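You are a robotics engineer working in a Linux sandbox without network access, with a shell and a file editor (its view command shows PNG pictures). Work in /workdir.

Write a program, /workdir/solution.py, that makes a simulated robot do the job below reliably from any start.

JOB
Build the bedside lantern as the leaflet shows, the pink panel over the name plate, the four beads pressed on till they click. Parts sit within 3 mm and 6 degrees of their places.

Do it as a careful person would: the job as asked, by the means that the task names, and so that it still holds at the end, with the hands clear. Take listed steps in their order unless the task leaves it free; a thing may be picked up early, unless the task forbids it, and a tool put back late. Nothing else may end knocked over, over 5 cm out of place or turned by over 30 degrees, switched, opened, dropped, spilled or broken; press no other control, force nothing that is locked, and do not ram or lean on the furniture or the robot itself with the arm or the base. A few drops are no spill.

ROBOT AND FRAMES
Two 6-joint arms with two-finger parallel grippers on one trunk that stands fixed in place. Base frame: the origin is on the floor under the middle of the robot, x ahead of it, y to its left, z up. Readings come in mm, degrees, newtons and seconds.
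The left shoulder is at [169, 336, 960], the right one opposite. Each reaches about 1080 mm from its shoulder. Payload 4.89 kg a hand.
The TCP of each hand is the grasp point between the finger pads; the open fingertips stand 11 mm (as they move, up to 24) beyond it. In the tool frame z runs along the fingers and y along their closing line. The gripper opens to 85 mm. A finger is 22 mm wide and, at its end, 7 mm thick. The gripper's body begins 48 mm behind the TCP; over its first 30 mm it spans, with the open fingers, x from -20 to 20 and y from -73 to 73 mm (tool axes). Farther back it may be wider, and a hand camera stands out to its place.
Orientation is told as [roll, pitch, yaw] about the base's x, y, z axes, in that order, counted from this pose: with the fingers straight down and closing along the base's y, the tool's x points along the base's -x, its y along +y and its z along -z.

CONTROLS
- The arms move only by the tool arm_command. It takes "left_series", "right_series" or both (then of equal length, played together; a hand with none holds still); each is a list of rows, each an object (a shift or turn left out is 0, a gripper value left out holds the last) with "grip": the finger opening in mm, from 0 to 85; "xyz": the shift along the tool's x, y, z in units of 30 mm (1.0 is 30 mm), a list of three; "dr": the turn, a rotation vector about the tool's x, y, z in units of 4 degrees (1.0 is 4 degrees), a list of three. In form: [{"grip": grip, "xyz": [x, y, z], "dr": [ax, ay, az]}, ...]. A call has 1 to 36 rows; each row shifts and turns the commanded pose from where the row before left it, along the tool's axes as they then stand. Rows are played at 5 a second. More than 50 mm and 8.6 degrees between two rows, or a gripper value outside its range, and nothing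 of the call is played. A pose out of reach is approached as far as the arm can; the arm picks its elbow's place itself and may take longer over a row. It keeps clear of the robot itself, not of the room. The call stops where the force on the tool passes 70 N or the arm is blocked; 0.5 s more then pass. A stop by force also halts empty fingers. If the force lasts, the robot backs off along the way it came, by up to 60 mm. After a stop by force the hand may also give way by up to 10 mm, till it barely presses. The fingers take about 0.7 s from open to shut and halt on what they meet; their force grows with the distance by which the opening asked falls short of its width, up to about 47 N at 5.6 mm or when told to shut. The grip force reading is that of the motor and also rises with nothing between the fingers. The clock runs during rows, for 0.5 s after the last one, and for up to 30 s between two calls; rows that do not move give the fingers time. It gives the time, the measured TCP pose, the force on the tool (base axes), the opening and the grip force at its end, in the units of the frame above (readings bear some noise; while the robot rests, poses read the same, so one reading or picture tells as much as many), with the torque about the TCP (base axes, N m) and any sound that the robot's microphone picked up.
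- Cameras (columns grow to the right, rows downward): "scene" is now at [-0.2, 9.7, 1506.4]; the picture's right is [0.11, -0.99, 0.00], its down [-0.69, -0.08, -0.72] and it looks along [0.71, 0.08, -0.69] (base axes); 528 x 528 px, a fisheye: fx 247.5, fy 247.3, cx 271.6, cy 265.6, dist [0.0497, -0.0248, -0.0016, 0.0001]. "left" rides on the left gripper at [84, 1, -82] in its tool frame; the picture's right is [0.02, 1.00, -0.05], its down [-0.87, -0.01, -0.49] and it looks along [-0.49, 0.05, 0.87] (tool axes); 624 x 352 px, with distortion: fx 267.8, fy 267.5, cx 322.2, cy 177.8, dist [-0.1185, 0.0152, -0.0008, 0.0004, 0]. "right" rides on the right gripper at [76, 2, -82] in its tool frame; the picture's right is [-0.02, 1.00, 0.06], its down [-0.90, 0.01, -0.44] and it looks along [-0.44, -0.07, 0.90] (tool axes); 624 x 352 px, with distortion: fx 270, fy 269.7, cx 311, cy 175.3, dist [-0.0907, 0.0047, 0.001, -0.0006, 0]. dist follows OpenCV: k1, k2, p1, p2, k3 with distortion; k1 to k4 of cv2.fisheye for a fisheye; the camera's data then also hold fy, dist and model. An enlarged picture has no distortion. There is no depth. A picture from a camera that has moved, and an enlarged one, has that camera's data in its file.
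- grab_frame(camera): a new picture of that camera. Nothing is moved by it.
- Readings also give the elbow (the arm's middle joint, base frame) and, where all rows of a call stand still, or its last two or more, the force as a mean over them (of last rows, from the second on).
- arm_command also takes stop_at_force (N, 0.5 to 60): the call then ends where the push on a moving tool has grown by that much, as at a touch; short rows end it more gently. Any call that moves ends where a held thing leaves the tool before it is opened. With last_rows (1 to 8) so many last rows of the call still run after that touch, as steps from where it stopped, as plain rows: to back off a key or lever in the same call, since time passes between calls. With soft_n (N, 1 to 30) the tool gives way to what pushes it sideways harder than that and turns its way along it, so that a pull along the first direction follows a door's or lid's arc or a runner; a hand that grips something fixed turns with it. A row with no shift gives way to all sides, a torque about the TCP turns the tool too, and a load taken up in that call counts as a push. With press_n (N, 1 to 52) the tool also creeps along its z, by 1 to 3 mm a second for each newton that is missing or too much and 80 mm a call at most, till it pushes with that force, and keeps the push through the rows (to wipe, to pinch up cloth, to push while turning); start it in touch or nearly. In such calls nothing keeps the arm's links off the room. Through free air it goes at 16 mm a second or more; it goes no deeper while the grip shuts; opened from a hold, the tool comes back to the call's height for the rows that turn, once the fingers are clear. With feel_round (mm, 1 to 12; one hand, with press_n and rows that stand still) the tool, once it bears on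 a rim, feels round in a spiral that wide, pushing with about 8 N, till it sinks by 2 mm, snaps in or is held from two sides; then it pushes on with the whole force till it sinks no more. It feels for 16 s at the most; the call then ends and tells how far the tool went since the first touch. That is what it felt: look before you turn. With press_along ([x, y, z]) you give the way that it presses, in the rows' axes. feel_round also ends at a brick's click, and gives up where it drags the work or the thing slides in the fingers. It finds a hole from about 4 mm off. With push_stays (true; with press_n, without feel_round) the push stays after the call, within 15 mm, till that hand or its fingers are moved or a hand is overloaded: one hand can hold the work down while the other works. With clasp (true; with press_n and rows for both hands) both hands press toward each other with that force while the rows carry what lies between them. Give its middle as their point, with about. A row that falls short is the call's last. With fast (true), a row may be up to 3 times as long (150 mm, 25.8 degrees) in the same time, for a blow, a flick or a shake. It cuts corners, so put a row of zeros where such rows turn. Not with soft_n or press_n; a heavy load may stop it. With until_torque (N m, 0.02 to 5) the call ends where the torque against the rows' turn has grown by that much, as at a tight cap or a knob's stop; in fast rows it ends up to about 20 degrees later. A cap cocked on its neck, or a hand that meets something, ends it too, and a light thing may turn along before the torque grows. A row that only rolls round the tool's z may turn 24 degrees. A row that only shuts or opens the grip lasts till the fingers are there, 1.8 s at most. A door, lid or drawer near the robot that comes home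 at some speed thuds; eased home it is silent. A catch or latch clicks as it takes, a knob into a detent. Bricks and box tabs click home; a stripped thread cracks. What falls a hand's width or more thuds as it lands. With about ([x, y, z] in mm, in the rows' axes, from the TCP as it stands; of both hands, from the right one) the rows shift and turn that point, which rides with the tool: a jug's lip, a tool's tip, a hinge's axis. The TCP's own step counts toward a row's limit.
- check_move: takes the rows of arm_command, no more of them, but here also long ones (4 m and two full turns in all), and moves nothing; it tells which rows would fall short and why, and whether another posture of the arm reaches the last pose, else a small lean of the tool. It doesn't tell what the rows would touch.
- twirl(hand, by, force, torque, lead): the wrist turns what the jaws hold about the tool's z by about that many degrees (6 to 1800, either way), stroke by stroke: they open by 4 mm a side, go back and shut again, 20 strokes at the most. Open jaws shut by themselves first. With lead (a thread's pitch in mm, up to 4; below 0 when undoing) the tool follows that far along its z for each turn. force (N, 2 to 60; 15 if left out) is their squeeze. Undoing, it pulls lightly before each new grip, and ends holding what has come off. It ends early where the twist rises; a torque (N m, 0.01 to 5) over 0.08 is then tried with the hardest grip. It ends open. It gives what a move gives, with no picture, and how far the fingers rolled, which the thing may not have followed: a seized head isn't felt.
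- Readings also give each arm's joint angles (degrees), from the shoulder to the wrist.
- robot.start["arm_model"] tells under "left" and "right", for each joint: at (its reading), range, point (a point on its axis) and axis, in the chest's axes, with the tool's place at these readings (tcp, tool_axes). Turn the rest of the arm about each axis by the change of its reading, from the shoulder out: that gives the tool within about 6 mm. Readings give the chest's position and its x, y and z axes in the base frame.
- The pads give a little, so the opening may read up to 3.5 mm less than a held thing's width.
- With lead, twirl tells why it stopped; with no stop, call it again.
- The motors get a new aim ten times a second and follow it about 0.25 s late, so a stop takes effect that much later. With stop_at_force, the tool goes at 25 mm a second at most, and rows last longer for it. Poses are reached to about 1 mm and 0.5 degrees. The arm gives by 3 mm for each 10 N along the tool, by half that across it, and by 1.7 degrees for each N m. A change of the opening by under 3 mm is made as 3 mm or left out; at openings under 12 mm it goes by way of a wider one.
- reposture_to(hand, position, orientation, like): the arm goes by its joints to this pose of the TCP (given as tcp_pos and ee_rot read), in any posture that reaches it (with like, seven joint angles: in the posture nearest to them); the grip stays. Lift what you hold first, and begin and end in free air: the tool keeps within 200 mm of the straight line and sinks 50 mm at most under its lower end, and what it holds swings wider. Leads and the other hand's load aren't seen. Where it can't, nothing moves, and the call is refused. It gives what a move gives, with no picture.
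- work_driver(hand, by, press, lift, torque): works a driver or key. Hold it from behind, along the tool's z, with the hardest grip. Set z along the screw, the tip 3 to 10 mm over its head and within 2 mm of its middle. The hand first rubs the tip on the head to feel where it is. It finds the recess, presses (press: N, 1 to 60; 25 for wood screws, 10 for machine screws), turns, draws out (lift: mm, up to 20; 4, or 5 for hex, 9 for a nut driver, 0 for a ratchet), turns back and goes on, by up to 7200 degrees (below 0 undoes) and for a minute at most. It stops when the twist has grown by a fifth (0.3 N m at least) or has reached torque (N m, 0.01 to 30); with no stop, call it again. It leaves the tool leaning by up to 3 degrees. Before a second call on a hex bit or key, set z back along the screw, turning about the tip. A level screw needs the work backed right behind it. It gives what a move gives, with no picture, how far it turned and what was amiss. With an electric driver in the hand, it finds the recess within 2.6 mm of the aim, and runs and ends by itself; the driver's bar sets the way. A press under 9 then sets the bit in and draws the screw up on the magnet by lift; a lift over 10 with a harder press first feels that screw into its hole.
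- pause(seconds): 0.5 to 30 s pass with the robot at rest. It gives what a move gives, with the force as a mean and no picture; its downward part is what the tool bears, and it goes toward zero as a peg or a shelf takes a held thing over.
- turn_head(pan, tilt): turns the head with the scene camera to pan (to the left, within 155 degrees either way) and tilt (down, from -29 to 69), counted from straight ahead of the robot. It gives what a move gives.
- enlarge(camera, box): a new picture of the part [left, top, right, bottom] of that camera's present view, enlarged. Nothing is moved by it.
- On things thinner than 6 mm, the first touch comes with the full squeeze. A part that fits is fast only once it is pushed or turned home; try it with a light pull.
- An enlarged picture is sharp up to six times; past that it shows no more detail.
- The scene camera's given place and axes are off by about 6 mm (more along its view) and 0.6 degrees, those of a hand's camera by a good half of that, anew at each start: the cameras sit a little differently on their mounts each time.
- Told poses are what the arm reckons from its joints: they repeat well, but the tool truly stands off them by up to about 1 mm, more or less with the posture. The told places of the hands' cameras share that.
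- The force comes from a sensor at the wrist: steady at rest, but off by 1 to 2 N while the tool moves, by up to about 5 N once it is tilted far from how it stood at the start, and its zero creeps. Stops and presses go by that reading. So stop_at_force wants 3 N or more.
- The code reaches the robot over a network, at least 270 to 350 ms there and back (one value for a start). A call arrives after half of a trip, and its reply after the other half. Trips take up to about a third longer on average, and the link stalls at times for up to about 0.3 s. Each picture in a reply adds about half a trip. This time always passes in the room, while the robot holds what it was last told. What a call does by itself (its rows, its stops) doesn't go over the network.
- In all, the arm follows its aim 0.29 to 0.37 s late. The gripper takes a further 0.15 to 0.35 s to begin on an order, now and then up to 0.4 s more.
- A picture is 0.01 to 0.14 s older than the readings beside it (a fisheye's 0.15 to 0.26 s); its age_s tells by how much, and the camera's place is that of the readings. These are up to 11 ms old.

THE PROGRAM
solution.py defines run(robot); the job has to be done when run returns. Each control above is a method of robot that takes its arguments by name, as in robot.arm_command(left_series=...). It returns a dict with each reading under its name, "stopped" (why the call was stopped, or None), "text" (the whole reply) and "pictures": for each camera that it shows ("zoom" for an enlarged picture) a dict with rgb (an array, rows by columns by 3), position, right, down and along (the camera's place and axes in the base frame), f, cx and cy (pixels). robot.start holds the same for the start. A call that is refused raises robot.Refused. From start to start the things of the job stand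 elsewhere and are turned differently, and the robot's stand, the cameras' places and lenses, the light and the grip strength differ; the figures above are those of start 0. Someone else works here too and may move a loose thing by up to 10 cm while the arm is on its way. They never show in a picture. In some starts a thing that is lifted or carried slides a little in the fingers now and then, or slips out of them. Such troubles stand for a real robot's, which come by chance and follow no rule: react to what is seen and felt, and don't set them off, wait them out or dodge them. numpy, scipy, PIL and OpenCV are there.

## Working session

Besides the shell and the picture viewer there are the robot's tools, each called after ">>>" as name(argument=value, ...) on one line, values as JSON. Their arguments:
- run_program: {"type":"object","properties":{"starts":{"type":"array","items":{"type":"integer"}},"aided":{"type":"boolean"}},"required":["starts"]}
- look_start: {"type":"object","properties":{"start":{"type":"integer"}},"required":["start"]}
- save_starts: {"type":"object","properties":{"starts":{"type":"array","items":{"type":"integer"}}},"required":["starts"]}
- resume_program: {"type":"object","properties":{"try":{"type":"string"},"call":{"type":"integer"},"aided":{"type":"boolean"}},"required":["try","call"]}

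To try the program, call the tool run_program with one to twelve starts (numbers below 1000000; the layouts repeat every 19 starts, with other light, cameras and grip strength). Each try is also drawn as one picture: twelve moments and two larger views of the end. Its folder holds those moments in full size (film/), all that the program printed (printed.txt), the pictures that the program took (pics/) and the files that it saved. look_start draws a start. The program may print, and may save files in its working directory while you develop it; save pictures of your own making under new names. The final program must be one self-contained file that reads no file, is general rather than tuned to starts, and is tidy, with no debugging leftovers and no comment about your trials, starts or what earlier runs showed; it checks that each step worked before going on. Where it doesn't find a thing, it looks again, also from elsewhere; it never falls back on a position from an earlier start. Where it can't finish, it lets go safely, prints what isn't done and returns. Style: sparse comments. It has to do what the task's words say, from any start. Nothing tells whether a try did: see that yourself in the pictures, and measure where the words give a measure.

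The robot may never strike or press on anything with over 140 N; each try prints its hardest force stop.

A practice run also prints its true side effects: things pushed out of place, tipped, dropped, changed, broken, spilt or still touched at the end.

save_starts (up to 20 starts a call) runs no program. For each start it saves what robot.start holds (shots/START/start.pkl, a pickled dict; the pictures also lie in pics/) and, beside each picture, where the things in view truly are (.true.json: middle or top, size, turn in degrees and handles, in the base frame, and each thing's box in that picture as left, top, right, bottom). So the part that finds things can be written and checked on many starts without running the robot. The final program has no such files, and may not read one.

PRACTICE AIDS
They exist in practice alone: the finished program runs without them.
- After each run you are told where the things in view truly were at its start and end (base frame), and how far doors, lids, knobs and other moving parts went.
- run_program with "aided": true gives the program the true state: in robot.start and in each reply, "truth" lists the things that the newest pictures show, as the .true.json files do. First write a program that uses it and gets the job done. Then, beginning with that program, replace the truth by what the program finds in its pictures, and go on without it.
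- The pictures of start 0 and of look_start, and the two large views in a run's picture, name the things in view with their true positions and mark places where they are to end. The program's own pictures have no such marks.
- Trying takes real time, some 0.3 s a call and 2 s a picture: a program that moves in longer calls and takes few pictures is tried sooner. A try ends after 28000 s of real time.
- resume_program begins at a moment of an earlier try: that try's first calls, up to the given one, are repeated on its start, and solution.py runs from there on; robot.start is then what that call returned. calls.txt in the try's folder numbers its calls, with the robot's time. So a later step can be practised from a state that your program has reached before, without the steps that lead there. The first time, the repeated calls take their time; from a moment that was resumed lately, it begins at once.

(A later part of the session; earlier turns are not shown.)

```bash
cd /workdir && cat src/c_find.py src/d_world.py
```

```text
# Finding things

class Thing:
    """A part or a fixture. Its slot is its place on the base, once it has been put there."""

    def __init__(self, kind, size, T, slot=None):
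        self.kind, self.size, self.pose, self.slot = kind, size, T, slot
        self.model = model_of(kind, size)
        self.sure = True
        self.doubtful = self.fallen = self.seated = self.fast = False

    @property
    def body(self):
        return self.model, self.pose

    @property
    def points(self):
        return corners(*self.body)

    @property
    def cloud(self):
        return apply(self.pose, np.vstack([solid.cloud for solid in self.model if solid.normal is None]))

    @property
    def middle(self):
        return apply(self.pose, (0, 0, KINDS[self.kind].height * self.size / 2))

    @property
    def racked(self):
        return self.kind in ("post", *PANELS) and self.slot is None and not self.fallen

    def around(self, margin):
        return (self.points[:, None] + slab(margin, 0, 0)).reshape(-1, 3)

    def blockers(self, others):
        """What may hide it: the other things, and a rack round its foot."""
        bodies = [other.body for other in others if other is not self]
        if self.racked:
            bodies.append((model_of("rack", self.size), self.pose))
        return bodies

    def refit(self, views, others, reach=5.0, depth=0.0, tumble=3.0):
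        """Fits the pose of a loose thing; gives how much of it is in view and how well that agrees."""
        wobble = tumble if self.fallen else KINDS[self.kind].wobble
        turns = (wobble, wobble if self.fallen or self.kind not in PANELS else 0.2,
                 0 if self.kind in ("bead", "candle") else 6)
        start, blockers = self.pose, self.blockers(others)
        middle = pose(z=KINDS[self.kind].height * self.size / 2)

        def place(x):
            return pose(*x[:3]) @ start @ middle @ pose(0, 0, 0, *x[3:]) @ inv(middle)

        x, outlines = fit([(view, self.model, place, blockers) for view in views],
                          (reach, reach, depth, *turns), reach)
        self.pose = place(x)
        return judge(outlines, self.pose)

    def rim(self, quarter):
        """The middle of a panel's edge in its own frame, with z pointing outward; quarter 0 is its top."""
        half = (PANEL_TOP / 2, PANEL_HALF)[quarter % 2] * self.size
        return pose(z=PANEL_TOP * self.size / 2, pitch=90 * quarter) @ pose(z=half)

    def artwork(self, view):
        """The middle of a panel's picture on the face in view, without the shading."""
        face = np.sign(apply(inv(self.pose), view.eye)[1])
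        grid = box(np.linspace(-36, 36, 48) * face, (1.5 * face,), np.linspace(22, PANEL_TOP - 22, 48))
        shade = np.log(sample(view.rgb, view.project(apply(self.pose, grid * self.size))).mean(1) + 10)
        fine, coarse = (cv2.GaussianBlur(shade.reshape(48, 48), (0, 0), blur) for blur in (1, 6))
        return np.clip(fine - coarse, -0.2, 0.2).ravel()

    def contrast(self, view, others=()):
        outline = Outline(view, *self.body, self.blockers(others))
        depth = max(0.6 * KINDS[self.kind].grid, 2.2 * view.pixel_size(self.middle))
        return outline.scores(self.pose[None], depth)[0] * min(1, 0.6 + outline.visible)


def judge(outlines, T):
    shares = np.array([outline.visible for outline in outlines])
    return shares.max(), shares @ [outline.support(T) for outline in outlines] / max(shares.sum(), 1e-6)


def guesses(view, kind, size, rests, level, most):
    """The likeliest (score, thing) pairs for a kind of part that rests on a level in one of some poses."""
    model, found = model_of(kind, size), []
    step = KINDS[kind].grid
    pixels = np.argwhere(view.mask(model[0].colour) > 0.5)[:, ::-1]
    for height, group in itertools.groupby(rests, lambda rest: round(apply(rest, model[0].centre)[2])):
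        spots = view.on_level(pixels, level + height)[:, :2]
        spots = spots[(spots[:, 0] > 250) & (spots[:, 0] < 1150) & (abs(spots[:, 1]) < 900)]
        cells = np.unique(np.round(spots / step) @ (1, 1j)) * step
        tiles = np.round(cells / (0.25 * (view.eye[2] - level)))
        for tile, rest in itertools.product(np.unique(tiles), group):
            own = cells[tiles == tile]
            poses = np.repeat(raised(rest, level)[None], len(own), 0)
            poses[:, :2, 3] += np.c_[own.real, own.imag] - apply(rest, model[0].centre)[:2]
            typical = Thing(kind, size, poses.mean(0))
            outline = Outline(view, *typical.body, typical.blockers(()), spacing=10)
            if outline.visible > 0.25:
                scores = outline.scores(poses, 0.8 * step)
                found += [(scores[i], poses[i]) for i in np.argsort(-scores)[:12 * most] if scores[i] > 0.25]
    peaks = []
    for score, T in sorted(found, key=lambda entry: -entry[0]):
        if len(peaks) < 3 * most and all(gap(T, thing.pose) > 10 for thing in peaks):
            peaks.append(Thing(kind, size, T))
    return sorted(((thing.contrast(view), thing) for thing in peaks), key=lambda entry: -entry[0])[:most]


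def standing(kind):
    return [pose(yaw=yaw) for yaw in np.arange(0, KINDS[kind].symmetry, 22.5 if kind == "post" else 7.5)]


def unexplained(view, colour, things):
    """A colour's mask, left undecided where known things hide it or may show that colour themselves."""
    mask = cv2.dilate(view.mask(colour), np.ones((3, 3) if colour in ("brass", "flame") else (1, 1))) - UNDECIDED
    for kind, model, T in [("hand", *body) for body in view.blockers] + [(thing.kind, *thing.body) for thing in things]:
        printed = kind in ("leaflet", *PANELS) and colour not in PANELS
        for solid in model:
            area = np.zeros(mask.shape, np.uint8)
            hull = cv2.convexHull(np.clip(view.project(apply(T, solid.points)), -9999, 9999).astype(np.int32))
            area = cv2.dilate(cv2.fillConvexPoly(area, hull, 1), np.ones((5, 5))) > 0
            alike = printed or {solid.colour, colour} in ({colour}, {"brass", "flame"})
            mask[area] = 0 if alike else np.maximum(mask[area], 0)
    return mask


def tumbled(views, kind, size, others, level):
    """Likely poses of a part that lies anyhow: those in which its colours fill it in all the views."""
    model, random = model_of(kind, size), np.random.default_rng(0)
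    solids = [solid for solid in model[:2] if solid.colour]
    masks = [[unexplained(view, solid.colour, others) for view in views] for solid in solids]
    marks = [0.1 * solid.centre + 0.9 * random.permutation(solid.cloud)[:40 // len(solids)] - model[0].centre
             for solid in solids]

    def filling(index, points):
        return np.mean([sample(mask, view.project(points)) for mask, view in zip(masks[index], views)], 0)

    seeds = np.vstack([view.on_level(random.permutation(np.argwhere(mask > 0.3))[:1500, ::-1], level + height)
                       for view, mask in zip(views, masks[0]) for height in range(2, 190, 4)])
    seeds = seeds[(seeds[:, 0] > 250) & (seeds[:, 0] < 1200) & (abs(seeds[:, 1]) < 900)]
    seeds = seeds[filling(0, seeds) > -0.1]
    for other in others:
        for solid in other.model:
            if solid.normal is None:
                seeds = seeds[solid.distances(apply(inv(other.pose), seeds)) > 1]
    if not len(seeds):
        return []
    fill = filling(0, seeds)
    seeds = seeds[np.argsort(-fill)[:np.count_nonzero(fill > fill.max() - 0.25)]]
    seeds = seeds[np.unique(np.round(seeds / (1.5 * model[0].radius)), axis=0, return_index=True)[1]]
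    rests = [pose(), pose(yaw=45), pose(yaw=90), pose(roll=180)]
    rests += [pose(pitch=tilt, yaw=yaw) @ pose(yaw=90 * (kind in PANELS))
              for tilt, step in ((90, 24), (40, 45)) for yaw in range(0, 360, step)]
    poses = np.repeat(rests, 10, 0)
    poses[:, :3, 3] = random.choice(seeds, len(poses))
    for heat in np.geomspace(0.3, 0.01, 30):
        jolts = random.normal(0, heat, (len(poses), 16, 6)) * (np.arange(16) > 0)[:, None]
        trials, jolts = np.repeat(poses, 16, 0), jolts.reshape(-1, 6)
        trials[:, :3, 3] += jolts[:, :3] * model[0].radius
        if kind not in ("bead", "candle"):
            trials[:, :3, :3] = Rotation.from_rotvec(jolts[:, 3:]).as_matrix() @ trials[:, :3, :3]
        points = [apply_all(trials, mark) for mark in marks]
        sunk = np.maximum(level - points[-1][..., 2].min(1), 0)
        scores = (np.mean([filling(i, p).mean(1) for i, p in enumerate(points)], 0) - sunk / 50).reshape(-1, 16)
        poses, scores = trials[np.arange(len(poses)) * 16 + scores.argmax(1)], scores.max(1)
    best = np.arange(len(rests)) * 10 + scores.reshape(-1, 10).argmax(1)
    return [poses[i] @ pose(*-model[0].centre) for i in best if scores[i] > max(0.1, scores.max() - 0.2)]


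def find_leaflet(view, level):
    """Gives how well its three dark figures match, the leaflet's pose and the map from its page to space."""
    lean, shade = pose(roll=90 - SHEET_LEAN), np.log(view.rgb.mean(2) + 10)
    middles = np.array([(*middle, 0) for middle, _, _ in FIGURES], float)
    standing_at, rim = apply(lean, middles), lathe((1, 0))[::2]

    def match(pages):
        contrasts = []
        for middle, (_, half, power) in zip(middles, FIGURES):
            edge = rim / norm(rim, power, axis=1, keepdims=True) * (*half, 0)
            light, dark = (sample(shade, view.project(apply_all(pages, points + middle)))
                           for points in (edge + 5 * rim, np.vstack([edge - 4 * rim, edge[::2] / 3])))
            contrasts.append((light.mean(1) - dark.mean(1)) * (dark.min(1) > 1))
        return (np.mean(contrasts, 0) + np.min(contrasts, 0)) / 2

    def centred(page, middle, half):
        window = box(*[np.linspace(-1.25, 1.25, 31)] * 2, (0,)) * (*half, 0)
        for _ in range(6):
            wood = view.colour_at("wood", apply(page, window + middle)) + 1e-6
            middle = middle + wood @ window / wood.sum()
        return middle

    spots = view.on_level(np.argwhere(view.mask("wood") > 0.5)[:, ::-1], level + standing_at[0, 2])[:, :2]
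    spots = np.unique(np.round(np.vstack([spots, (0, 0)]) / 10), axis=0) * 10
    trials = np.array([pose(*spot, level, yaw=yaw) for yaw in range(-135, -44, 3) for spot in spots])
    trials = trials @ pose(*-standing_at[0, :2])
    T = trials[match(trials @ lean).argmax()]
    for _ in range(3):
        page = T @ lean
        found = apply(page, [centred(page, middle, half) for middle, (_, half, _) in zip(middles, FIGURES)])
        page[:3, [0, 1, 3]] = np.linalg.solve(middles + (0, 0, 1), found).T
        actual = view.on_level(view.project(found), level + standing_at[:, 2:])
        meant, seen = (points[:, :2] @ (1, 1j) for points in (standing_at, actual))
        turn = np.angle(seen @ (meant - meant.mean()).conj(), deg=True)
        T = pose(*actual.mean(0), yaw=turn) @ pose(*-standing_at.mean(0))
    return match(page[None])[0], T, page


def read_leaflet(view, page):
    """The (colour, side) of each of the four panel steps, or None if they can't be made out."""
    def shares(colour, spots):
        patch = box(np.linspace(-5, 5, 7), np.linspace(-8, 8, 7), (0,))
        values = np.array([[view.colour_at(colour, apply(page, patch + (*np.add(cell, spot), 0))).mean()
                            for spot in spots] for cell in PANEL_CELLS])
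        return values / (values.max() + 0.05)

    marks = {colour: shares(colour, PANEL_SPOTS) + shares(colour, [ICON]) for colour in PANELS}
    readings = [tuple(zip(colours, sides)) for colours in itertools.permutations(PANELS)
                for sides in itertools.permutations(range(4))]
    ranked = sorted((sum(marks[colour][step, side] for step, (colour, side) in enumerate(reading)), reading)
                    for reading in readings if ("pink", 0) in reading)
    trace("leaflet", ranked[-1], ranked[-2][0])
    return ranked[-1][1] if ranked[-1][0] - ranked[-2][0] > 0.3 else None


class World:
    """What is known of the table: the lantern so far, the loose parts, the trays and the leaflet."""

    def __init__(self, base):
        self.base, self.level = base, base.pose[2, 3]
        self.fitted, self.loose, self.fixtures = [], [], []
        self.held, self.dropped, self.artwork = None, {}, {}

    @property
    def size(self):
        return self.base.size

    @property
    def things(self):
        return [self.base, *self.fitted, *self.loose, *self.fixtures]

    def known(self, *kinds):
        return [thing for thing in self.loose if thing.kind in kinds and thing.sure]

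    def left_over(self, kind):
        used = sum(thing.kind == kind for thing in [*self.fitted, self.held] if thing)
        return (4 if kind in ("post", "bead") else 1) - used

    def missing(self, kinds=PARTS):
        return [kind for kind in kinds if len(self.known(kind)) < self.left_over(kind)]

    def track(self, view, reach):
        """Updates the loose things in view; one that isn't there any more stays as an obstacle only."""
        for thing in self.loose:
            if view.shows(view.project(thing.middle)):
                before = thing.pose
                visible, support = thing.refit([view], [t for t in self.things if t.sure], reach)
                if visible > 0.55:
                    thing.sure = support > 0.4
                if visible < 0.5 or support < 0.5:
                    thing.pose = before

    def discover(self, view):
        """Looks for missing parts that stand upright."""
        candidates = []
        for kind in self.missing():
            height = 7 if kind == "post" else 6 if kind in PANELS else TRAY_FLOOR
            candidates += guesses(view, kind, self.size, standing(kind), self.level + height * self.size, 10)
        candidates = [thing for score, thing in sorted(candidates, key=lambda entry: -entry[0]) if score > 0.25]
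        for least in (0.85, 0.76, 0.67):
            for thing in candidates + self.behind_panels(view):
                others = [other for other in self.things if other.sure]
                if not self.missing([thing.kind]) or self.taken(thing, others):
                    continue
                visible, support = thing.refit([view], others)
                quality = (support + thing.contrast(view, others)) / 2 - 0.12 * (thing.kind in PANELS)
                if visible > 0.3 and quality > least and not self.taken(thing, others):
                    trace("  found", thing.kind, thing.pose[:3, 3], "visible %.2f support %.2f quality %.2f" % (visible, support, quality))
                    thing.doubtful = thing.kind in self.dropped
                    self.add(thing)

    def behind_panels(self, view):
        """Guesses for panels that stand half hidden in the other rack."""
        things = [Thing(kind, self.size, pose(*panel.pose[:3, 3], yaw=yaw_of(panel.pose)) @ pose(y=way * self.size))
                  for kind in self.missing(PANELS) for panel in self.known(*PANELS) for way in (-47, 47)]
        return [thing for thing in things if thing.contrast(view, self.known(*PANELS)) > 0.2]

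    def discover_fallen(self, views, kind, likely=()):
        """Looks for a part that lies anyhow; gives the best match, if any."""
        others, random = [other for other in self.things if other.sure], np.random.default_rng(0)
        middle = pose(z=KINDS[kind].height * self.size / 2)
        starts, matches = [*likely, *tumbled(views, kind, self.size, others, self.level)], [(0.55, None)]
        for _ in range(4):
            for T in starts:
                thing = Thing(kind, self.size, T)
                thing.fallen = True
                visible, support = thing.refit(views, others, 6, 6, 10)
                quality = 0.7 * support + 0.3 * np.median([thing.contrast(view, others) for view in views])
                if visible > 0.3 and lowest(*thing.body) > self.level - 5 and not self.taken(thing, others):
                    matches.append((quality, thing))
            matches.sort(key=lambda match: -match[0])
            starts = [thing.pose @ middle @ pose(*random.normal(0, (4, 4, 6, 7, 7, 20))) @ inv(middle)
                      for quality, thing in matches[:4] * 5 if thing and quality > 0.22 and matches[0][0] < 0.75]
        _, thing = matches[0]
        trace("  fallen", kind, np.sort([match[0] for match in matches])[::-1][:5], thing and (thing.middle, thing.pose[:3, 2]), check=thing)
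        if thing:
            if kind == "bead" and tilt_of(thing.pose) < 15:
                thing.pose, thing.fallen = pose(*thing.middle) @ pose(z=-BEAD_TOP * self.size / 2), False
            if kind in PANELS and thing.middle[2] < self.level + 3.5:
                normal = thing.pose[:3, 1] * np.sign(thing.pose[2, 1])
                thing.pose = (pose(*thing.middle[:2], self.level + 1.5) @ turning(np.degrees(np.cross(normal, (0, 0, 1))))
                              @ pose(*-thing.middle) @ thing.pose)
            if kind in self.artwork:
                seen = sum(thing.artwork(view) for view in views)
                trace("  artwork", seen @ self.artwork[kind], seen[::-1] @ self.artwork[kind])
                if (seen[::-1] - seen) @ self.artwork[kind] > 0:
                    thing.pose = thing.pose @ thing.rim(0) @ pose(pitch=180)
            thing.doubtful, self.dropped[kind] = True, thing.middle
            self.add(thing)
        return thing

    def add(self, thing):
        self.loose.append(thing)
        same = [other for other in self.loose if other.kind == thing.kind]
        if len(same) > self.left_over(thing.kind):
            self.loose.remove(min(same, key=lambda other: (other.sure, gap(other.pose, thing.pose))))

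    @staticmethod
    def taken(thing, others):
        return any(norm(thing.middle - other.middle) < (60 if {thing.kind, other.kind} == {"roof", "base"} else 12)
                   for other in others if other.kind in KINDS)

    def add_trays(self):
        """Infers each tray from the parts that stand in its racks."""
        for name, racked, places, others, room in (
                ("post tray", ["post"], box((-78, -26, 26, 78), (85,), (0,)), ["candle", "bead"], (104, 100)),
                ("panel tray", PANELS, box((-52.5, 52.5), (56.5, 103.5), (0,)), ["roof"], (20, 20))):
            racked, others = self.known(*racked), self.known(*others)
            if len(racked) < 2 or not others:
                continue
            places, feet = places * self.size, np.array([(*thing.pose[:2, 3], self.level) for thing in racked])

            def misfit(T):
                offsets = norm(apply(T, places) - feet[:, None], axis=2).min(1)
                outside = abs(apply(inv(T), [t.middle for t in others])[:, :2] / self.size + (0, 45)) - room
                return np.minimum(offsets, 15).sum() + np.clip(outside, 0, 15).sum()

            best = min((pose(*a, yaw=heading(b - a) - heading(d - c)) @ pose(*-c)
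                        for a, b in itertools.combinations(feet, 2)
                        for c, d in itertools.permutations(places, 2)), key=misfit)
            self.fixtures = [thing for thing in self.fixtures if thing.kind != name] + [Thing(name, self.size, best)]
            for thing, foot in zip(racked, feet):
                if thing.kind == "post" and norm(apply(best, places) - foot, axis=1).min() < 8:
                    thing.pose = pose(*thing.pose[:3, 3], yaw=yaw_of(best))

    def cloud(self, but=None):
        return np.vstack([thing.cloud for thing in self.things if thing is not but])

    def floor(self, point):
        """The height of the table, or of a tray's floor, under a point."""
        in_tray = any((abs(apply(inv(tray.pose), point)[:2]) < np.multiply((115, 135), self.size)).all()
                      for tray in self.fixtures if "tray" in tray.kind)
        return self.level + in_tray * TRAY_FLOOR * self.size

    def inset(self, points):
        """How far points lie inside the part of the table that the things on it span."""
        edges = ConvexHull(np.vstack([thing.points for thing in self.things])[:, :2]).equations
        return -(points[..., :2] @ edges[:, :2].T + edges[:, 2]).max(-1)

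    def sight_lantern(self, view, reach=3.0):
        """Fits the base and the play of the parts on it; tells whether they are there."""
        parts, start = [self.base, *self.fitted], raised(self.base.pose, self.level - self.base.pose[2, 3])
        spread = np.concatenate([(2, 2, 0.4, 0, 0, 1.5), *(PLAY[part.kind] for part in self.fitted)])

        def placer(index):
            if index == 0:
                return lambda x: start @ pose(*x[:6])
            return lambda x: start @ pose(*x[:6]) @ parts[index].slot @ pose(*x[6 * index:6 * index + 6])

        others = [thing for thing in [*self.things, self.held] if thing]
        items = [(view, part.model, placer(i), part.blockers(others)) for i, part in enumerate(parts)]
        x, outlines = fit(items, spread, reach)
        poses = [item[2](x) for item in items]
        shares = [outline.weights.sum() for outline in outlines]
        support = np.dot(shares, [o.support(T) for o, T in zip(outlines, poses)]) / (sum(shares) + 1)
        trace("  lantern %.2f" % support, x[:6], " ".join(p.kind[:2] + "%.1f/%.2f" % judge([o], T) for p, o, T in zip(parts, outlines, poses) if o.visible > 0.1))
        if support < 0.4 or sum(shares) < 25:
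            return sum(shares) < 25
        for part, T, outline in zip(parts, poses, outlines):
            part.pose = T
            if outline.visible > 0.15:
                part.seated = outline.support(T) > (0.12 if part.seated else 0.4)
        return True

    def find_lantern(self, view):
        """Looks for the lantern round its last place; tells whether it was found."""
        parts, others = [self.base, *self.fitted], [thing for thing in [self.base, *self.fitted, self.held] if thing]

        def best_changes(reach, step, turn, count):
            middle = self.base.pose[:3, 3]
            shifts, turns = np.arange(-reach, reach + 1, step), np.arange(-turn, turn + 1, step)
            changes = np.array([pose(*middle + (x, y, 0), yaw=yaw) for x, y, yaw in box(shifts, shifts, turns)])
            changes, scores = changes @ pose(*-middle), 0
            for part in parts:
                outline = Outline(view, *part.body, part.blockers(others), spacing=12)
                scores += outline.scores(changes @ part.pose, 0.8 * step) * len(outline.points)
            return changes[np.argsort(-scores)[:count]]

        for change in best_changes(126, 6, 42, 30)[::5]:
            self.shift_lantern(change)
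            finer, = best_changes(12, 2, 10, 1)
            self.shift_lantern(finer)
            if view.shows(view.project(self.base.middle)) and self.sight_lantern(view):
                return True
            self.shift_lantern(inv(finer @ change))
        return False

    def shift_lantern(self, change):
        for part in [self.base, *self.fitted]:
            part.pose = change @ part.pose

    def mouth(self, slot):
        """A slot's pose as the tops of the posts round it now stand."""
        T = self.base.pose @ slot
        top = (0, 0, (POST_TOP + 6) * self.size)
        posts = [part for part in self.fitted
                 if part.kind == "post" and norm((part.slot - slot)[:2, 3]) < 1.5 * PITCH * self.size]
        if not posts:
            return T
        meant = apply(inv(slot), [apply(post.slot, top) for post in posts])[:, :2] @ (1, 1j)
        actual = apply(inv(T), [apply(post.pose, top) for post in posts])[:, :2] @ (1, 1j)
        turn = np.angle(actual @ meant.conj(), deg=True) if len(posts) > 1 else 0.0
        return T @ pose(actual.mean().real, actual.mean().imag, yaw=turn)


def clearance(bodies, cloud):
    least = 40.0
    for model, T in bodies:
        local = apply(inv(T), cloud)
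        for solid in model:
            near = local[abs(local - solid.centre).max(1) < solid.radius + 40]
            if solid.normal is None and len(near):
                least = min(least, solid.distances(near).min())
    return least
```

```bash
cd /workdir && sed -n 1,480p src/f_build.py
```

```text
# The job

Plan = collections.namedtuple("Plan", "cost arm thing spin grasp target")
Tipping = collections.namedtuple("Tipping", "cost arm path in_hand stop")
# The cost from which on a plan is likely to touch something.
AWKWARD = 200.0
TIPPING_GAP = 36.0
# How far the fingers may point out of a fallen panel's plane, and how deep they then reach past its edge.
PINCHES = ((0, 22), (22, 15), (38, 10), (48, 8), (48, 6))


def steps_of(size, panels):
    """Each part's kind and its slot on the base, in the leaflet's order."""
    sockets = [pose(x * PITCH * size, y * PITCH * size) for x, y in CORNERS]
    front, roof = pose(0, -PITCH * size, BASE_TOP * size), (BASE_TOP - TENON + POST_TOP) * size
    return [("candle", pose(z=BASE_TOP * size)),
            *(("post", raised(corner, (BASE_TOP - TENON) * size)) for corner in sockets),
            *((colour, pose(yaw=90 * side) @ front) for colour, side in panels),
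            ("roof", pose(z=roof)),
            *(("bead", raised(corner, roof + ROOF_PLATE * size)) for corner in sockets)]


def spins_of(kind):
    return [pose(yaw=spin) for spin in np.arange(0, 360, max(KINDS[kind].symmetry, 15))]


def backed(hand, thing, extra=0.0):
    """The hand drawn up between its own jaws till its fingertips are clear of a thing."""
    way = np.array([0, 0, 1.0]) - hand[:3, 1] * hand[2, 1] + 0.05 * hand[:3, 2]
    way /= norm(way)
    overlap = (thing.points @ way).max() - (corners(hand_model(0)[:2], hand) @ way).min()
    return pose(*(way * (overlap + 10 + extra))) @ hand


def flush(in_hand):
    """How a panel that is gripped askew comes to lie between the pads."""
    axis = np.cross(in_hand[:3, 1] * np.sign(in_hand[1, 1]), (0, 1, 0))
    T = pose(z=-15) @ turning(np.degrees(axis) / np.sinc(np.arcsin(norm(axis)) / np.pi)) @ pose(z=15) @ in_hand
    return pose(y=-T[1, 3]) @ T


def tipping_path(panel, quarter, corner, spin):
    """The far edge of a lying panel, the open hand's poses that tip it up about it, and how it's then held.

    A corner of one pad presses the panel against a stop and lifts its near edge. The hand then turns
    about that corner till the rest of the pad is under the panel.
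    """
    edge, pivot = panel.pose @ panel.rim(quarter), panel.pose @ panel.rim(quarter + 2) @ pose(pitch=180)
    pivot = pivot @ pose(yaw=180 * (pivot[2, 1] < 0))
    slope = heading(pivot[2, 1:3])
    # the panel's slope, the push along it, the hand's lean, twist and swivel, and the depth on the pad
    stages = [(slope, -6, 0, -8, 90, 0), (slope, 0, 0, -8, 90, 0), (slope, 3, 0, -8, 90, 0), (slope + 4, 4, 0, -8, 90, 0),
              (slope + 12, 5, 0, -8, 90, 0), (22, 5, 5, -5, 55, 0), (25, 5, 10, 5, 20, 0), (28, 5, 14, 22, 8, 0),
              (38, 5, 28, 22, 0, 0), (38, 0, 28, 22, 0, 12)]
    steps = np.vstack([stages[:2], *(np.linspace(a, b, 7)[1:] for a, b in zip(stages[1:], stages[2:]))])
    path = [pivot @ pose(roll=slope - rise) @ pose(z=gap(edge, pivot) - push, roll=rise + lean - 90)
            @ pose(z=-depth, pitch=corner * twist) @ pose(yaw=-corner * swivel)
            @ pose(11 * corner, TIPPING_GAP / 2, tip_length(TIPPING_GAP), yaw=spin)
            for rise, push, lean, twist, swivel, depth in steps]
    tipped = pivot @ pose(roll=slope - 46) @ inv(pivot) @ panel.pose
    return pivot @ pose(roll=slope), path, flush(inv(path[-1]) @ tipped)


class Builder:
    def __init__(self, robot):
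        self.robot, self.head = robot, Head(robot)
        self.arms = [Arm(robot, "left"), Arm(robot, "right")]
        self.world = self.active = self.in_hand = self.panels = None
        self.measured, self.steps, self.origins, self.failures = [], [], {}, []
        self.swerves = itertools.cycle((0, 0, 0, 25, -25))

    # Moving about

    def other(self, arm):
        return self.arms[arm is self.arms[0]]

    def room(self, arm, hand, opening, cloud):
        """How much room the hand and its load have at a pose."""
        held = arm.least_opening and self.world.held
        bodies = [(hand_model(opening), hand)] + ([(held.model, hand @ self.in_hand)] if held else [])
        return min(clearance(bodies, cloud), *(lowest(*body) - self.world.level for body in bodies))

    def travel(self, arm, goal, opening=None):
        """Goes up, across and down, as low as leaves good room; the other arm makes way first."""
        if goal is not arm.home:
            self.park(self.other(arm))
            self.active = arm
        cloud, widest, routes = self.world.cloud(), round(max(arm.opening, opening or 0)), []
        low = min(arm.pose[2, 3], goal[2, 3])
        for height in np.arange(low, max(low + 1, self.world.level + 480), 20):
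            start, end = (arm.nearest(raised(T, height - T[2, 3])) if height > T[2, 3] + 1 else T
                          for T in (arm.pose, goal))
            room = min(self.room(arm, T, widest, cloud) for T in [start, *arm.line(start, end, 25)])
            routes.append((room - height / 100, start, end))
            if room > min(25, 3 + 0.25 * gap(start, end) + 0.4 * norm(turn_vector(inv(start) @ end))):
                routes = routes[-1:]
                break
        _, start, end = max(routes, key=lambda route: route[0])
        if opening is not None and gap(start, arm.pose) > 1 and abs(opening - arm.opening) > 3:
            arm.move(start)
        arm.move(*[T for T in (start, end) if gap(T, arm.pose) > 2 and T is not goal], goal, grip=opening)
        if gap(arm.pose, goal) > 2.5:
            arm.move(goal)

    def park(self, *arms):
        for arm in arms or self.arms:
            if gap(arm.pose, arm.home) > 20 and not arm.stays:
                self.travel(arm, arm.home)

    @contextlib.contextmanager
    def staying(self, arm):
        """Leaves an arm where it is, as an obstacle, while the other one works."""
        hand, arm.stays = Thing("hand", 1.0, arm.pose), True
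        self.world.fixtures.append(hand)
        try:
            yield
        finally:
            self.world.fixtures.remove(hand)
            arm.stays = False

    # Getting ready

    def find_base(self):
        wide = self.head.look(box((420, 1250), (-560, 560), (TABLE_GUESS,)))
        self.head.camera.balance(wide)
        level = self.world.level if self.world else TABLE_GUESS
        found = [entry for size in (0.88, 0.96, 1.04, 1.12)
                 for entry in guesses(wide, "base", size, standing("base"), level, 3)]
        for _, base in sorted(found, key=lambda entry: -entry[0])[:6]:
            view = self.head.look(base.around(90))
            self.head.camera.balance(view)

            def place(x):
                return base.pose @ pose(*x[:2], yaw=x[2]) @ scaling(1 + x[3])

            x, (outline,) = fit([(view, base.model, place, ())], (8, 8, 5, 0.08), 8)
            trace("base", base.pose[:3, 3], base.size, x, outline.support(place(x)), outline.support(place(x), 1))
            if outline.support(place(x)) > 0.55 and outline.support(place(x), 1) > 0.4:
                return Thing("base", base.size * (1 + x[3]), base.pose @ pose(*x[:2], yaw=x[2])), view
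        raise Setback("the base can't be found")

    def adjust(self, views, mount, spread, reach):
        """Fits how the views' camera sits and the base's pose and size, within the given spreads."""
        camera, base = views[0].camera, self.world.base
        before = camera.correction
        for pieces, distance in ((1, reach), (None, 3)):
            def placer(view, start=base.pose):
                return lambda x: (view.pose @ inv(pose(*x[:6])) @ view.inverse
                                  @ start @ pose(*x[6:9], yaw=x[9]) @ scaling(1 + x[10]))

            for view in views:
                view.refresh()
            items = [(view, base.model[:pieces], placer(view), ()) for view in views]
            x, outlines = fit(items, (*mount, *spread), distance)
            supports = [outline.support(item[2](x)) for outline, item in zip(outlines, items) if outline.visible > 0.3]
            camera.correction = camera.correction @ pose(*x[:6])
            base = Thing("base", base.size * (1 + x[10]), base.pose @ pose(*x[6:9], yaw=x[9]))
        trace("adjust", camera.name, camera.correction[:3, 3], turn_vector(camera.correction), base.pose[:3, 3], "%.4f" % base.size, np.array(supports))
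        if min(supports, default=0) < 0.5:
            camera.correction = before
            raise Setback("the base isn't where it was seen")
        self.world.base, self.world.level = base, base.pose[2, 3]

    def touch_base(self, arm):
        """Sets the shut fingers down inside the ring; gives how much higher the base is than thought."""
        top = apply(self.world.base.pose, (0, 0, BASE_TOP * self.world.size))
        outward = arm.posture(pose(*top))[1]
        hands = [pose(*top, pitch=-lean, yaw=outward) @ pose(z=tip_length(0)) for lean in range(0, 36, 5)]
        hand = next((hand for hand in hands if arm.reaches(raised(hand, -15), raised(hand, 30))), None)
        if hand is None:
            raise Setback("the base is out of reach")
        self.travel(arm, raised(hand, 18), 0)
        if not arm.sink(hand[2, 3] - 15, 4, 3):
            raise Setback("the base wasn't felt")
        return lowest(hand_model(0), arm.pose) - top[2]

    def measure_base(self, arm):
        """Looks at the base from all round and touches it, which also shows how the hand's camera sits."""
        world = self.world
        sides = sorted((pose(yaw=yaw) for yaw in (0, 90, 180, 270)),
                       key=lambda side: arm.posture(world.base.pose @ side)[2])
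        views = []
        for side, back, height in zip(sides, (70, 35, 70, 35), (290, 215, 290, 215)):
            self.travel(arm, arm.nearest(world.base.pose @ side @ pose(-back, 0, height)), 0)
            views.append(arm.look(world.base.around(15 if self.measured else 45)))
        arm.camera.balance(views[0])
        doubt = (5, 5, 3, 2, 0.002) if self.measured else (20, 20, 20, 3, 0.05)
        self.adjust(views, (3, 3, 0, 0.3, 0.3, 0.4), doubt, 35)
        rise = self.touch_base(arm)
        trace("rise", rise)
        arm.move(raised(arm.pose, 40))
        if abs(rise) > 12:
            raise Setback("the base wasn't felt where it was seen")
        world.base.pose = raised(world.base.pose, rise)
        arm.camera.correction = inv(views[0].told) @ raised(views[0].told @ arm.camera.correction, rise)
        for side in reversed(sides):
            hand = world.base.pose @ side @ pose(z=95)
            if gap(arm.nearest(hand), hand) < 5:
                arm.move(arm.nearest(hand))
                views.append(arm.look(world.base.around(3)))
        self.adjust(views, (3, 3, 1, 0.4, 0.4, 0.4), (2, 2, 0, 1, 0.02), 3)
        self.plate_side(views)
        return len(views) > len(sides)

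    def plate_side(self, views):
        """Turns the base's frame so that the name plate faces its -y."""
        base, scores = self.world.base, {}
        patch = box(np.linspace(-15, 15, 9), (-BASE_HALF - 0.6,), (12, 14, 16)) * base.size
        for yaw, view in itertools.product((0, 90, 180, 270), views):
            T = base.pose @ pose(yaw=yaw)
            sight = apply(inv(T), view.eye) - patch.mean(0)
            if -sight[1] > 0.12 * norm(sight) and view.shows(view.project(apply(T, patch))).all():
                left, middle, right = (sample(view.rgb, view.project(apply(T, patch + (x * base.size, 0, 0)))).mean()
                                       for x in (-45, 0, 45))
                scores.setdefault(yaw, []).append(np.log(middle / max(left, right)))
        ranked = sorted((np.mean(scores.get(yaw, 0.25)), yaw) for yaw in (0, 90, 180, 270))
        trace("plate", ranked)
        if ranked[-1][0] - ranked[-2][0] < 0.15:
            raise Setback("the name plate can't be made out")
        base.pose = base.pose @ pose(yaw=ranked[-1][1])

    def survey(self):
        """With the head's camera: the leaflet, the parts and their trays."""
        world = self.world
        area = box((520, 1300), (-620, 620), (world.level, world.level + 100))
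        for _ in range(2):
            view = self.head.look(area)
            score, T, page = find_leaflet(view, world.level)
            leaflet = Thing("leaflet", 1.0, T)
            area = leaflet.around(25)
        self.panels = read_leaflet(view, page) or self.panels
        if score < 0.5 or not self.panels:
            raise Setback("the leaflet can't be read")
        world.fixtures, world.loose = [leaflet], []
        for side in (1, -1):
            area = box((-190, 170), (110 * side, 480 * side), (0, 130))
            world.discover(self.head.look(area + world.base.pose[:3, 3]))
        world.add_trays()

    def better_place(self):
        """The shift that brings the base within easy reach of both arms, staying between the trays."""
        world = self.world
        middle = world.base.pose[:3, 3]

        def strain(shift):
            return sum(max(0, norm((middle + shift - arm.root)[:2]) - 805) for arm in self.arms)

        if strain(0) < 12:
            return np.zeros(3)
        cloud = world.cloud(world.base)
        best = (strain(0), np.zeros(3))
        for shift in box(np.arange(-220, 1, 10), np.arange(-120, 121, 10), (0,)):
            cost = strain(shift) + 0.2 * norm(shift)
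            if cost < best[0] and (middle + shift)[0] > cloud[:, 0].min() + 50 and world.inset(middle + shift) > 0:
                room = min(clearance([(world.base.model[:1], pose(*(shift * share)) @ world.base.pose)], cloud)
                           for share in (0.25, 0.5, 0.75, 1))
                best = min(best, (cost + 4 * max(0, 15 - room), shift), key=lambda entry: entry[0])
        return best[1]

    def bring_near(self):
        """Slides the bare base to a better place by its ring, if need be; tells whether it did."""
        shift = self.better_place()
        if not shift.any():
            return False
        trace("shift", shift)
        arm = min(self.arms, key=lambda arm: norm(self.world.base.pose[:3, 3] - arm.root))
        self.touch_base(arm)
        arm.move(raised(arm.pose, 1))
        slack = 11 * shift / norm(shift)
        start = arm.pose
        arm.feel(shift + slack, 15)
        self.world.base.pose = pose(*((arm.pose - start)[:2, 3] - slack[:2])) @ self.world.base.pose
        arm.move(pose(*(-slack / 2)) @ arm.pose, raised(pose(*(-slack / 2)) @ arm.pose, 40))
        return True

    def get_ready(self):
        """Finds everything, brings the base within reach and measures it with both hands."""
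        base, seen = self.find_base()
        if self.measured:
            base = Thing("base", self.world.size, base.pose)
        self.world = world = World(base)
        self.survey()
        for arm in sorted(self.arms, key=lambda arm: norm(base.pose[:3, 3] - arm.root)):
            if arm not in self.measured and self.measure_base(arm):
                self.measured.append(arm)
            if seen:
                self.park()
                self.adjust([seen], (5, 5, 8, 0.6, 0.6, 0.3), (0, 0, 0, 0, 0), 35)
                self.survey()
                seen = None
                if self.bring_near() and arm not in self.measured and self.measure_base(arm):
                    self.measured.append(arm)
        self.steps = steps_of(world.size, self.panels)

    # Searching

    def overlook(self, spot, half):
        """Views of a part of the table by the nearer hand, from three sides in turn."""
        arm = min(self.measured, key=lambda arm: norm(spot[:2] - arm.root[:2]) - 60 * (arm is self.active))
        cloud, outward = self.world.cloud(), arm.posture(pose(*spot))[1]
        area = spot + lathe((half, -min(half, spot[2] - self.world.level)), (0.8 * half, 0.8 * half))
        swerve = next(self.swerves)
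        for turn, slant in ((0, 35), (90 + swerve, 16), (swerve - 90, 35)):
            eye = pose(*spot, pitch=-slant, yaw=outward + turn) @ pose(z=min(230 + half, 400), pitch=16)
            hand = arm.nearest(eye @ pose(*-arm.mount[:3, 3]))
            while self.room(arm, hand, 85, cloud) < 20:
                hand = arm.nearest(raised(hand, 20))
            self.travel(arm, hand, 85)
            yield arm.look(area)

    def inspect(self, thing):
        """Looks closely at a part that may lie anyhow."""
        world = self.world
        world.loose.remove(thing)
        views = list(self.overlook(thing.middle, 0.7 * KINDS[thing.kind].height * world.size + 15))
        found = world.discover_fallen(views, thing.kind, [thing.pose])
        if found:
            found.doubtful = False

    def search(self, kind):
        """Looks for a part where it was lost, then on its tray, then all over the table."""
        world = self.world
        mates = ("roof", *PANELS) if kind in ("roof", *PANELS) else ("candle", "post", "bead")
        tray = "panel tray" if "roof" in mates else "post tray"
        spots = [(world.dropped[kind], 180)] if kind in world.dropped else []
        spots += [(thing.pose[:3, 3], 150) for thing in world.fixtures if thing.kind == tray]
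        spots += [(spot + (world.base.pose[0, 3], 0, 0), 200) for spot in box((-100, 120), (0, 330, -330), (0,))]
        for spot, half in spots:
            views = []
            for view in self.overlook(np.array([*spot[:2], world.level]), half):
                views.append(view)
                in_view = view.shows(view.project(world.base.points)).all()
                if kind in world.dropped and in_view and not world.sight_lantern(view):
                    world.find_lantern(view)
                world.track(view, 10)
                world.discover(view)
                if not any(part.kind in mates for part in world.fitted) and kind not in world.dropped:
                    world.add_trays()
                if self.at_hand(kind):
                    break
            else:
                world.discover_fallen(views, kind)
            if self.confirm(kind):
                return
        raise Stuck("it can't be found")

    def confirm(self, kind):
        for thing in self.world.known(kind):
            if thing.doubtful:
                self.inspect(thing)
        return self.at_hand(kind)

    def at_hand(self, kind):
        """The parts of a kind that may be taken next; one that was dropped has to come first."""
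        known = self.world.known(kind)
        if kind in self.world.dropped and self.world.missing([kind]):
            return []
        return [thing for thing in known if thing.fallen] or known

    # Fetching

    def opening_for(self, kind):
        return KINDS[kind].width * self.world.size + (10 if kind == "bead" else 16)

    def hover(self, kind, hand):
        """Where the hand waits before it sets a part in, so that its camera sees the part and the place."""
        aside = {"candle": (25, 0, 35), "post": (25, 0, 55), "roof": (45, 0, 35), "bead": (8, 0, 26)}
        x, y, z = np.multiply(aside.get(kind, (0, 13, 142)), self.world.size)
        outward = -np.sign(apply(inv(hand), self.world.base.pose[:3, 3])[1])
        return pose(*apply(pose(yaw=yaw_of(hand)), (x, y * outward, z))) @ hand

    def grasps(self, thing):
        """Ways to hold a part, the plainest first: (handicap, the hand's pose in the part's frame)."""
        spec, size = KINDS[thing.kind], thing.size
        if thing.fallen and thing.kind in PANELS:
            for (skew, depth), lean, share, quarter in itertools.product(
                    PINCHES, (0, 22, -22), (0, 0.4, -0.4, 0.8, -0.8), range(4)):
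                shift = share * (PANEL_HALF, PANEL_TOP / 2)[quarter % 2] * size
                for roll in {skew, -skew}:
                    yield (4 * (22 - depth) + abs(lean) + abs(shift) / 2 + abs(wrap(quarter, 4)) * 10,
                           thing.rim(quarter) @ pose(shift, roll=roll)
                           @ pose(0, -6 * np.sign(roll), -depth, pitch=lean) @ pose(z=tip_length(3)))
            return
        for lean in (0, 12, 24, 34, 42, 48, 56, 66, 90, 108, 126) if thing.fallen else (0, 12, 24):
            sine, cosine, depth = np.sin(np.radians(lean)), np.cos(np.radians(lean)), min(10, spec.height / 4)
            if tilt_of(thing.pose) > 45 and lean:
                depth = np.clip((spec.width * size / 2 - 1.5 - 11 * abs(cosine)) / sine, -1, depth)
            places = [(0, 0), (4, 0), (-4, 0), (0, 5)]
            if thing.kind == "post" and lean > 40:
                places += [(0, 22), (0, -25)] + [(0, -50), (0, -75)] * (lean > 60)
            for (shift, higher), pitch in itertools.product(places, {-lean, lean}):
                height = spec.tips * size + higher + depth * cosine + 11 * sine * (lean <= 66) + 6 * (lean > 66)
                yield (min(lean, 70) + 3 * abs(shift) + min(6 * abs(higher), 30),
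                       pose(shift, 0, height, pitch=pitch) @ pose(z=tip_length(spec.width * size) - depth))

    def effort(self, arm, hand, higher, opening, cloud):
        """How awkward a pose of the hand is, reached from a higher one; infinite if it can't be taken."""
        fingers, floor = hand_model(opening), self.world.floor(hand[:3, 3])
        if tilt_of(hand) > 64 or not arm.reaches(hand, higher) or lowest(fingers, hand) < floor - 1:
            return np.inf
        room = min(clearance([(fingers, hand)], cloud[norm(cloud[:, :2] - hand[:2, 3], axis=1) < 300]),
                   lowest(fingers[4:], hand) - floor)
        stretch, _, roll = arm.posture(higher)
        return (40 * np.clip(1 - room / 12, 0, 2) ** 2 + AWKWARD * (room < 0.5) + abs(roll) / 40
                + max(0, stretch - 770) / 4 + tilt_of(hand) ** 2 / 100) if room > -3 else np.inf

    def taking(self, arm, hand, thing, cloud):
        """The effort of gripping a part so; infinite if the jaws would catch something else too."""
        opening = self.opening_for(thing.kind)
        effort = self.effort(arm, hand, backed(hand, thing), opening, cloud)
        if effort == np.inf or clearance([(bite(opening), hand)], cloud) < -0.5:
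            return np.inf
        return effort + self.misgiving(hand)

    def misgiving(self, hand):
        """The extra cost of a pose like one that has failed before."""
        return 80 * sum(gap(hand, T) < 25 and norm(turn_vector(inv(T) @ hand)) < 20 for T in self.failures)

    def best_turn(self, arm, kind, target, grasp, cloud):
        """The least effort of setting a part down at a pose, and its turn about its own axis for that."""
        efforts = [self.effort(arm, hand, self.hover(kind, hand), self.opening_for(kind), cloud)
                   + 12 * (kind == "post" and apply(inv(hand), self.world.base.pose[:3, 3])[0] > 0)
                   for hand in target @ spins_of(kind) @ grasp]
        return min(efforts), spins_of(kind)[np.argmin(efforts)]

    def plan(self, kind, target=None):
        """The best hand, part and grip to take a part of that kind and bring it to a pose, or None."""
        spins, plans = spins_of(kind), []
        for thing in self.at_hand(kind):
            cloud, own = self.world.cloud(thing), []
            for (handicap, grasp), arm in itertools.product(self.grasps(thing), self.measured):
                if arm is self.measured[0] and own and min(plan.cost for plan in own) < 50 + handicap:
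                    break
                taking = [self.taking(arm, hand, thing, cloud) for hand in thing.pose @ spins @ grasp]
                cost = handicap + min(taking) + norm(thing.middle - arm.root) / 15 - 35
                if cost < np.inf and target is not None:
                    cost += self.best_turn(arm, kind, target, grasp, cloud)[0]
                own.append(Plan(cost, arm, thing, spins[np.argmin(taking)], grasp, target))
            plans += [plan for plan in own if plan.cost < np.inf]
        return min(plans, key=lambda plan: plan.cost, default=None)

    def take(self, plan):
        """Looks at the part twice on the way down and grips it."""
        world, (_, arm, thing, spin, grasp, _) = self.world, plan
        hand, flat = thing.pose @ spin @ grasp, thing.kind in PANELS
        trace("fetch", thing.kind, arm.name, "cost %.0f" % plan.cost, thing.pose[:3, 3], "yaw %.0f lean %.0f/%.0f" % (yaw_of(hand), tilt_of(hand), turn_vector(grasp)[1]))
        aside = (100 if flat else 22) * np.sign(hand[:3, 1] @ (arm.root + (0, 0, 2000) - hand[:3, 3]))
        self.travel(arm, arm.nearest(backed(hand, thing, 70) @ pose(y=aside)), self.opening_for(thing.kind))
        views = [arm.look(thing.around(50))]
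        world.track(views[0], 8)
        world.discover(views[0])
        if not thing.sure or thing not in world.loose:
            raise Setback("it isn't where it was seen")
        self.travel(arm, backed(thing.pose @ spin @ grasp, thing))
        views.append(arm.look(thing.around(12)))
        thing.refit(views, world.things, 4, 1.5)
        _, support = thing.refit(views if flat else views[1:], world.things, 1, 0, 0.5)
        trace("  seen", thing.pose[:3, 3], turn_vector(pose(yaw=-yaw_of(thing.pose)) @ thing.pose), "%.2f" % support, check=thing)
        if support < 0.45:
            thing.sure = False
            raise Setback("it isn't where it was seen")
        if flat and not thing.fallen:
            world.artwork.setdefault(thing.kind, thing.artwork(views[0]))
        hand = thing.pose @ spin @ grasp
        arm.settle(backed(hand, thing))
        if arm.feel((hand - arm.pose)[:3, 3], 5):
            if gap(arm.pose, hand) > 3.5:
                arm.move(backed(hand, thing))
                thing.doubtful = thing.fallen
                self.failures.append(hand)
                raise Setback("the fingers met something")
            arm.move(raised(arm.pose, 1.5))
        in_hand = inv(grasp)
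        in_hand[[0, 2], 3] = (inv(arm.pose) @ thing.pose)[[0, 2], 3]
        self.grip(arm, thing, flush(inv(arm.pose) @ thing.pose @ spin) if flat and thing.fallen else in_hand)

    def grip(self, arm, thing, in_hand):
        opening, width = arm.opening, KINDS[thing.kind].width * thing.size
```

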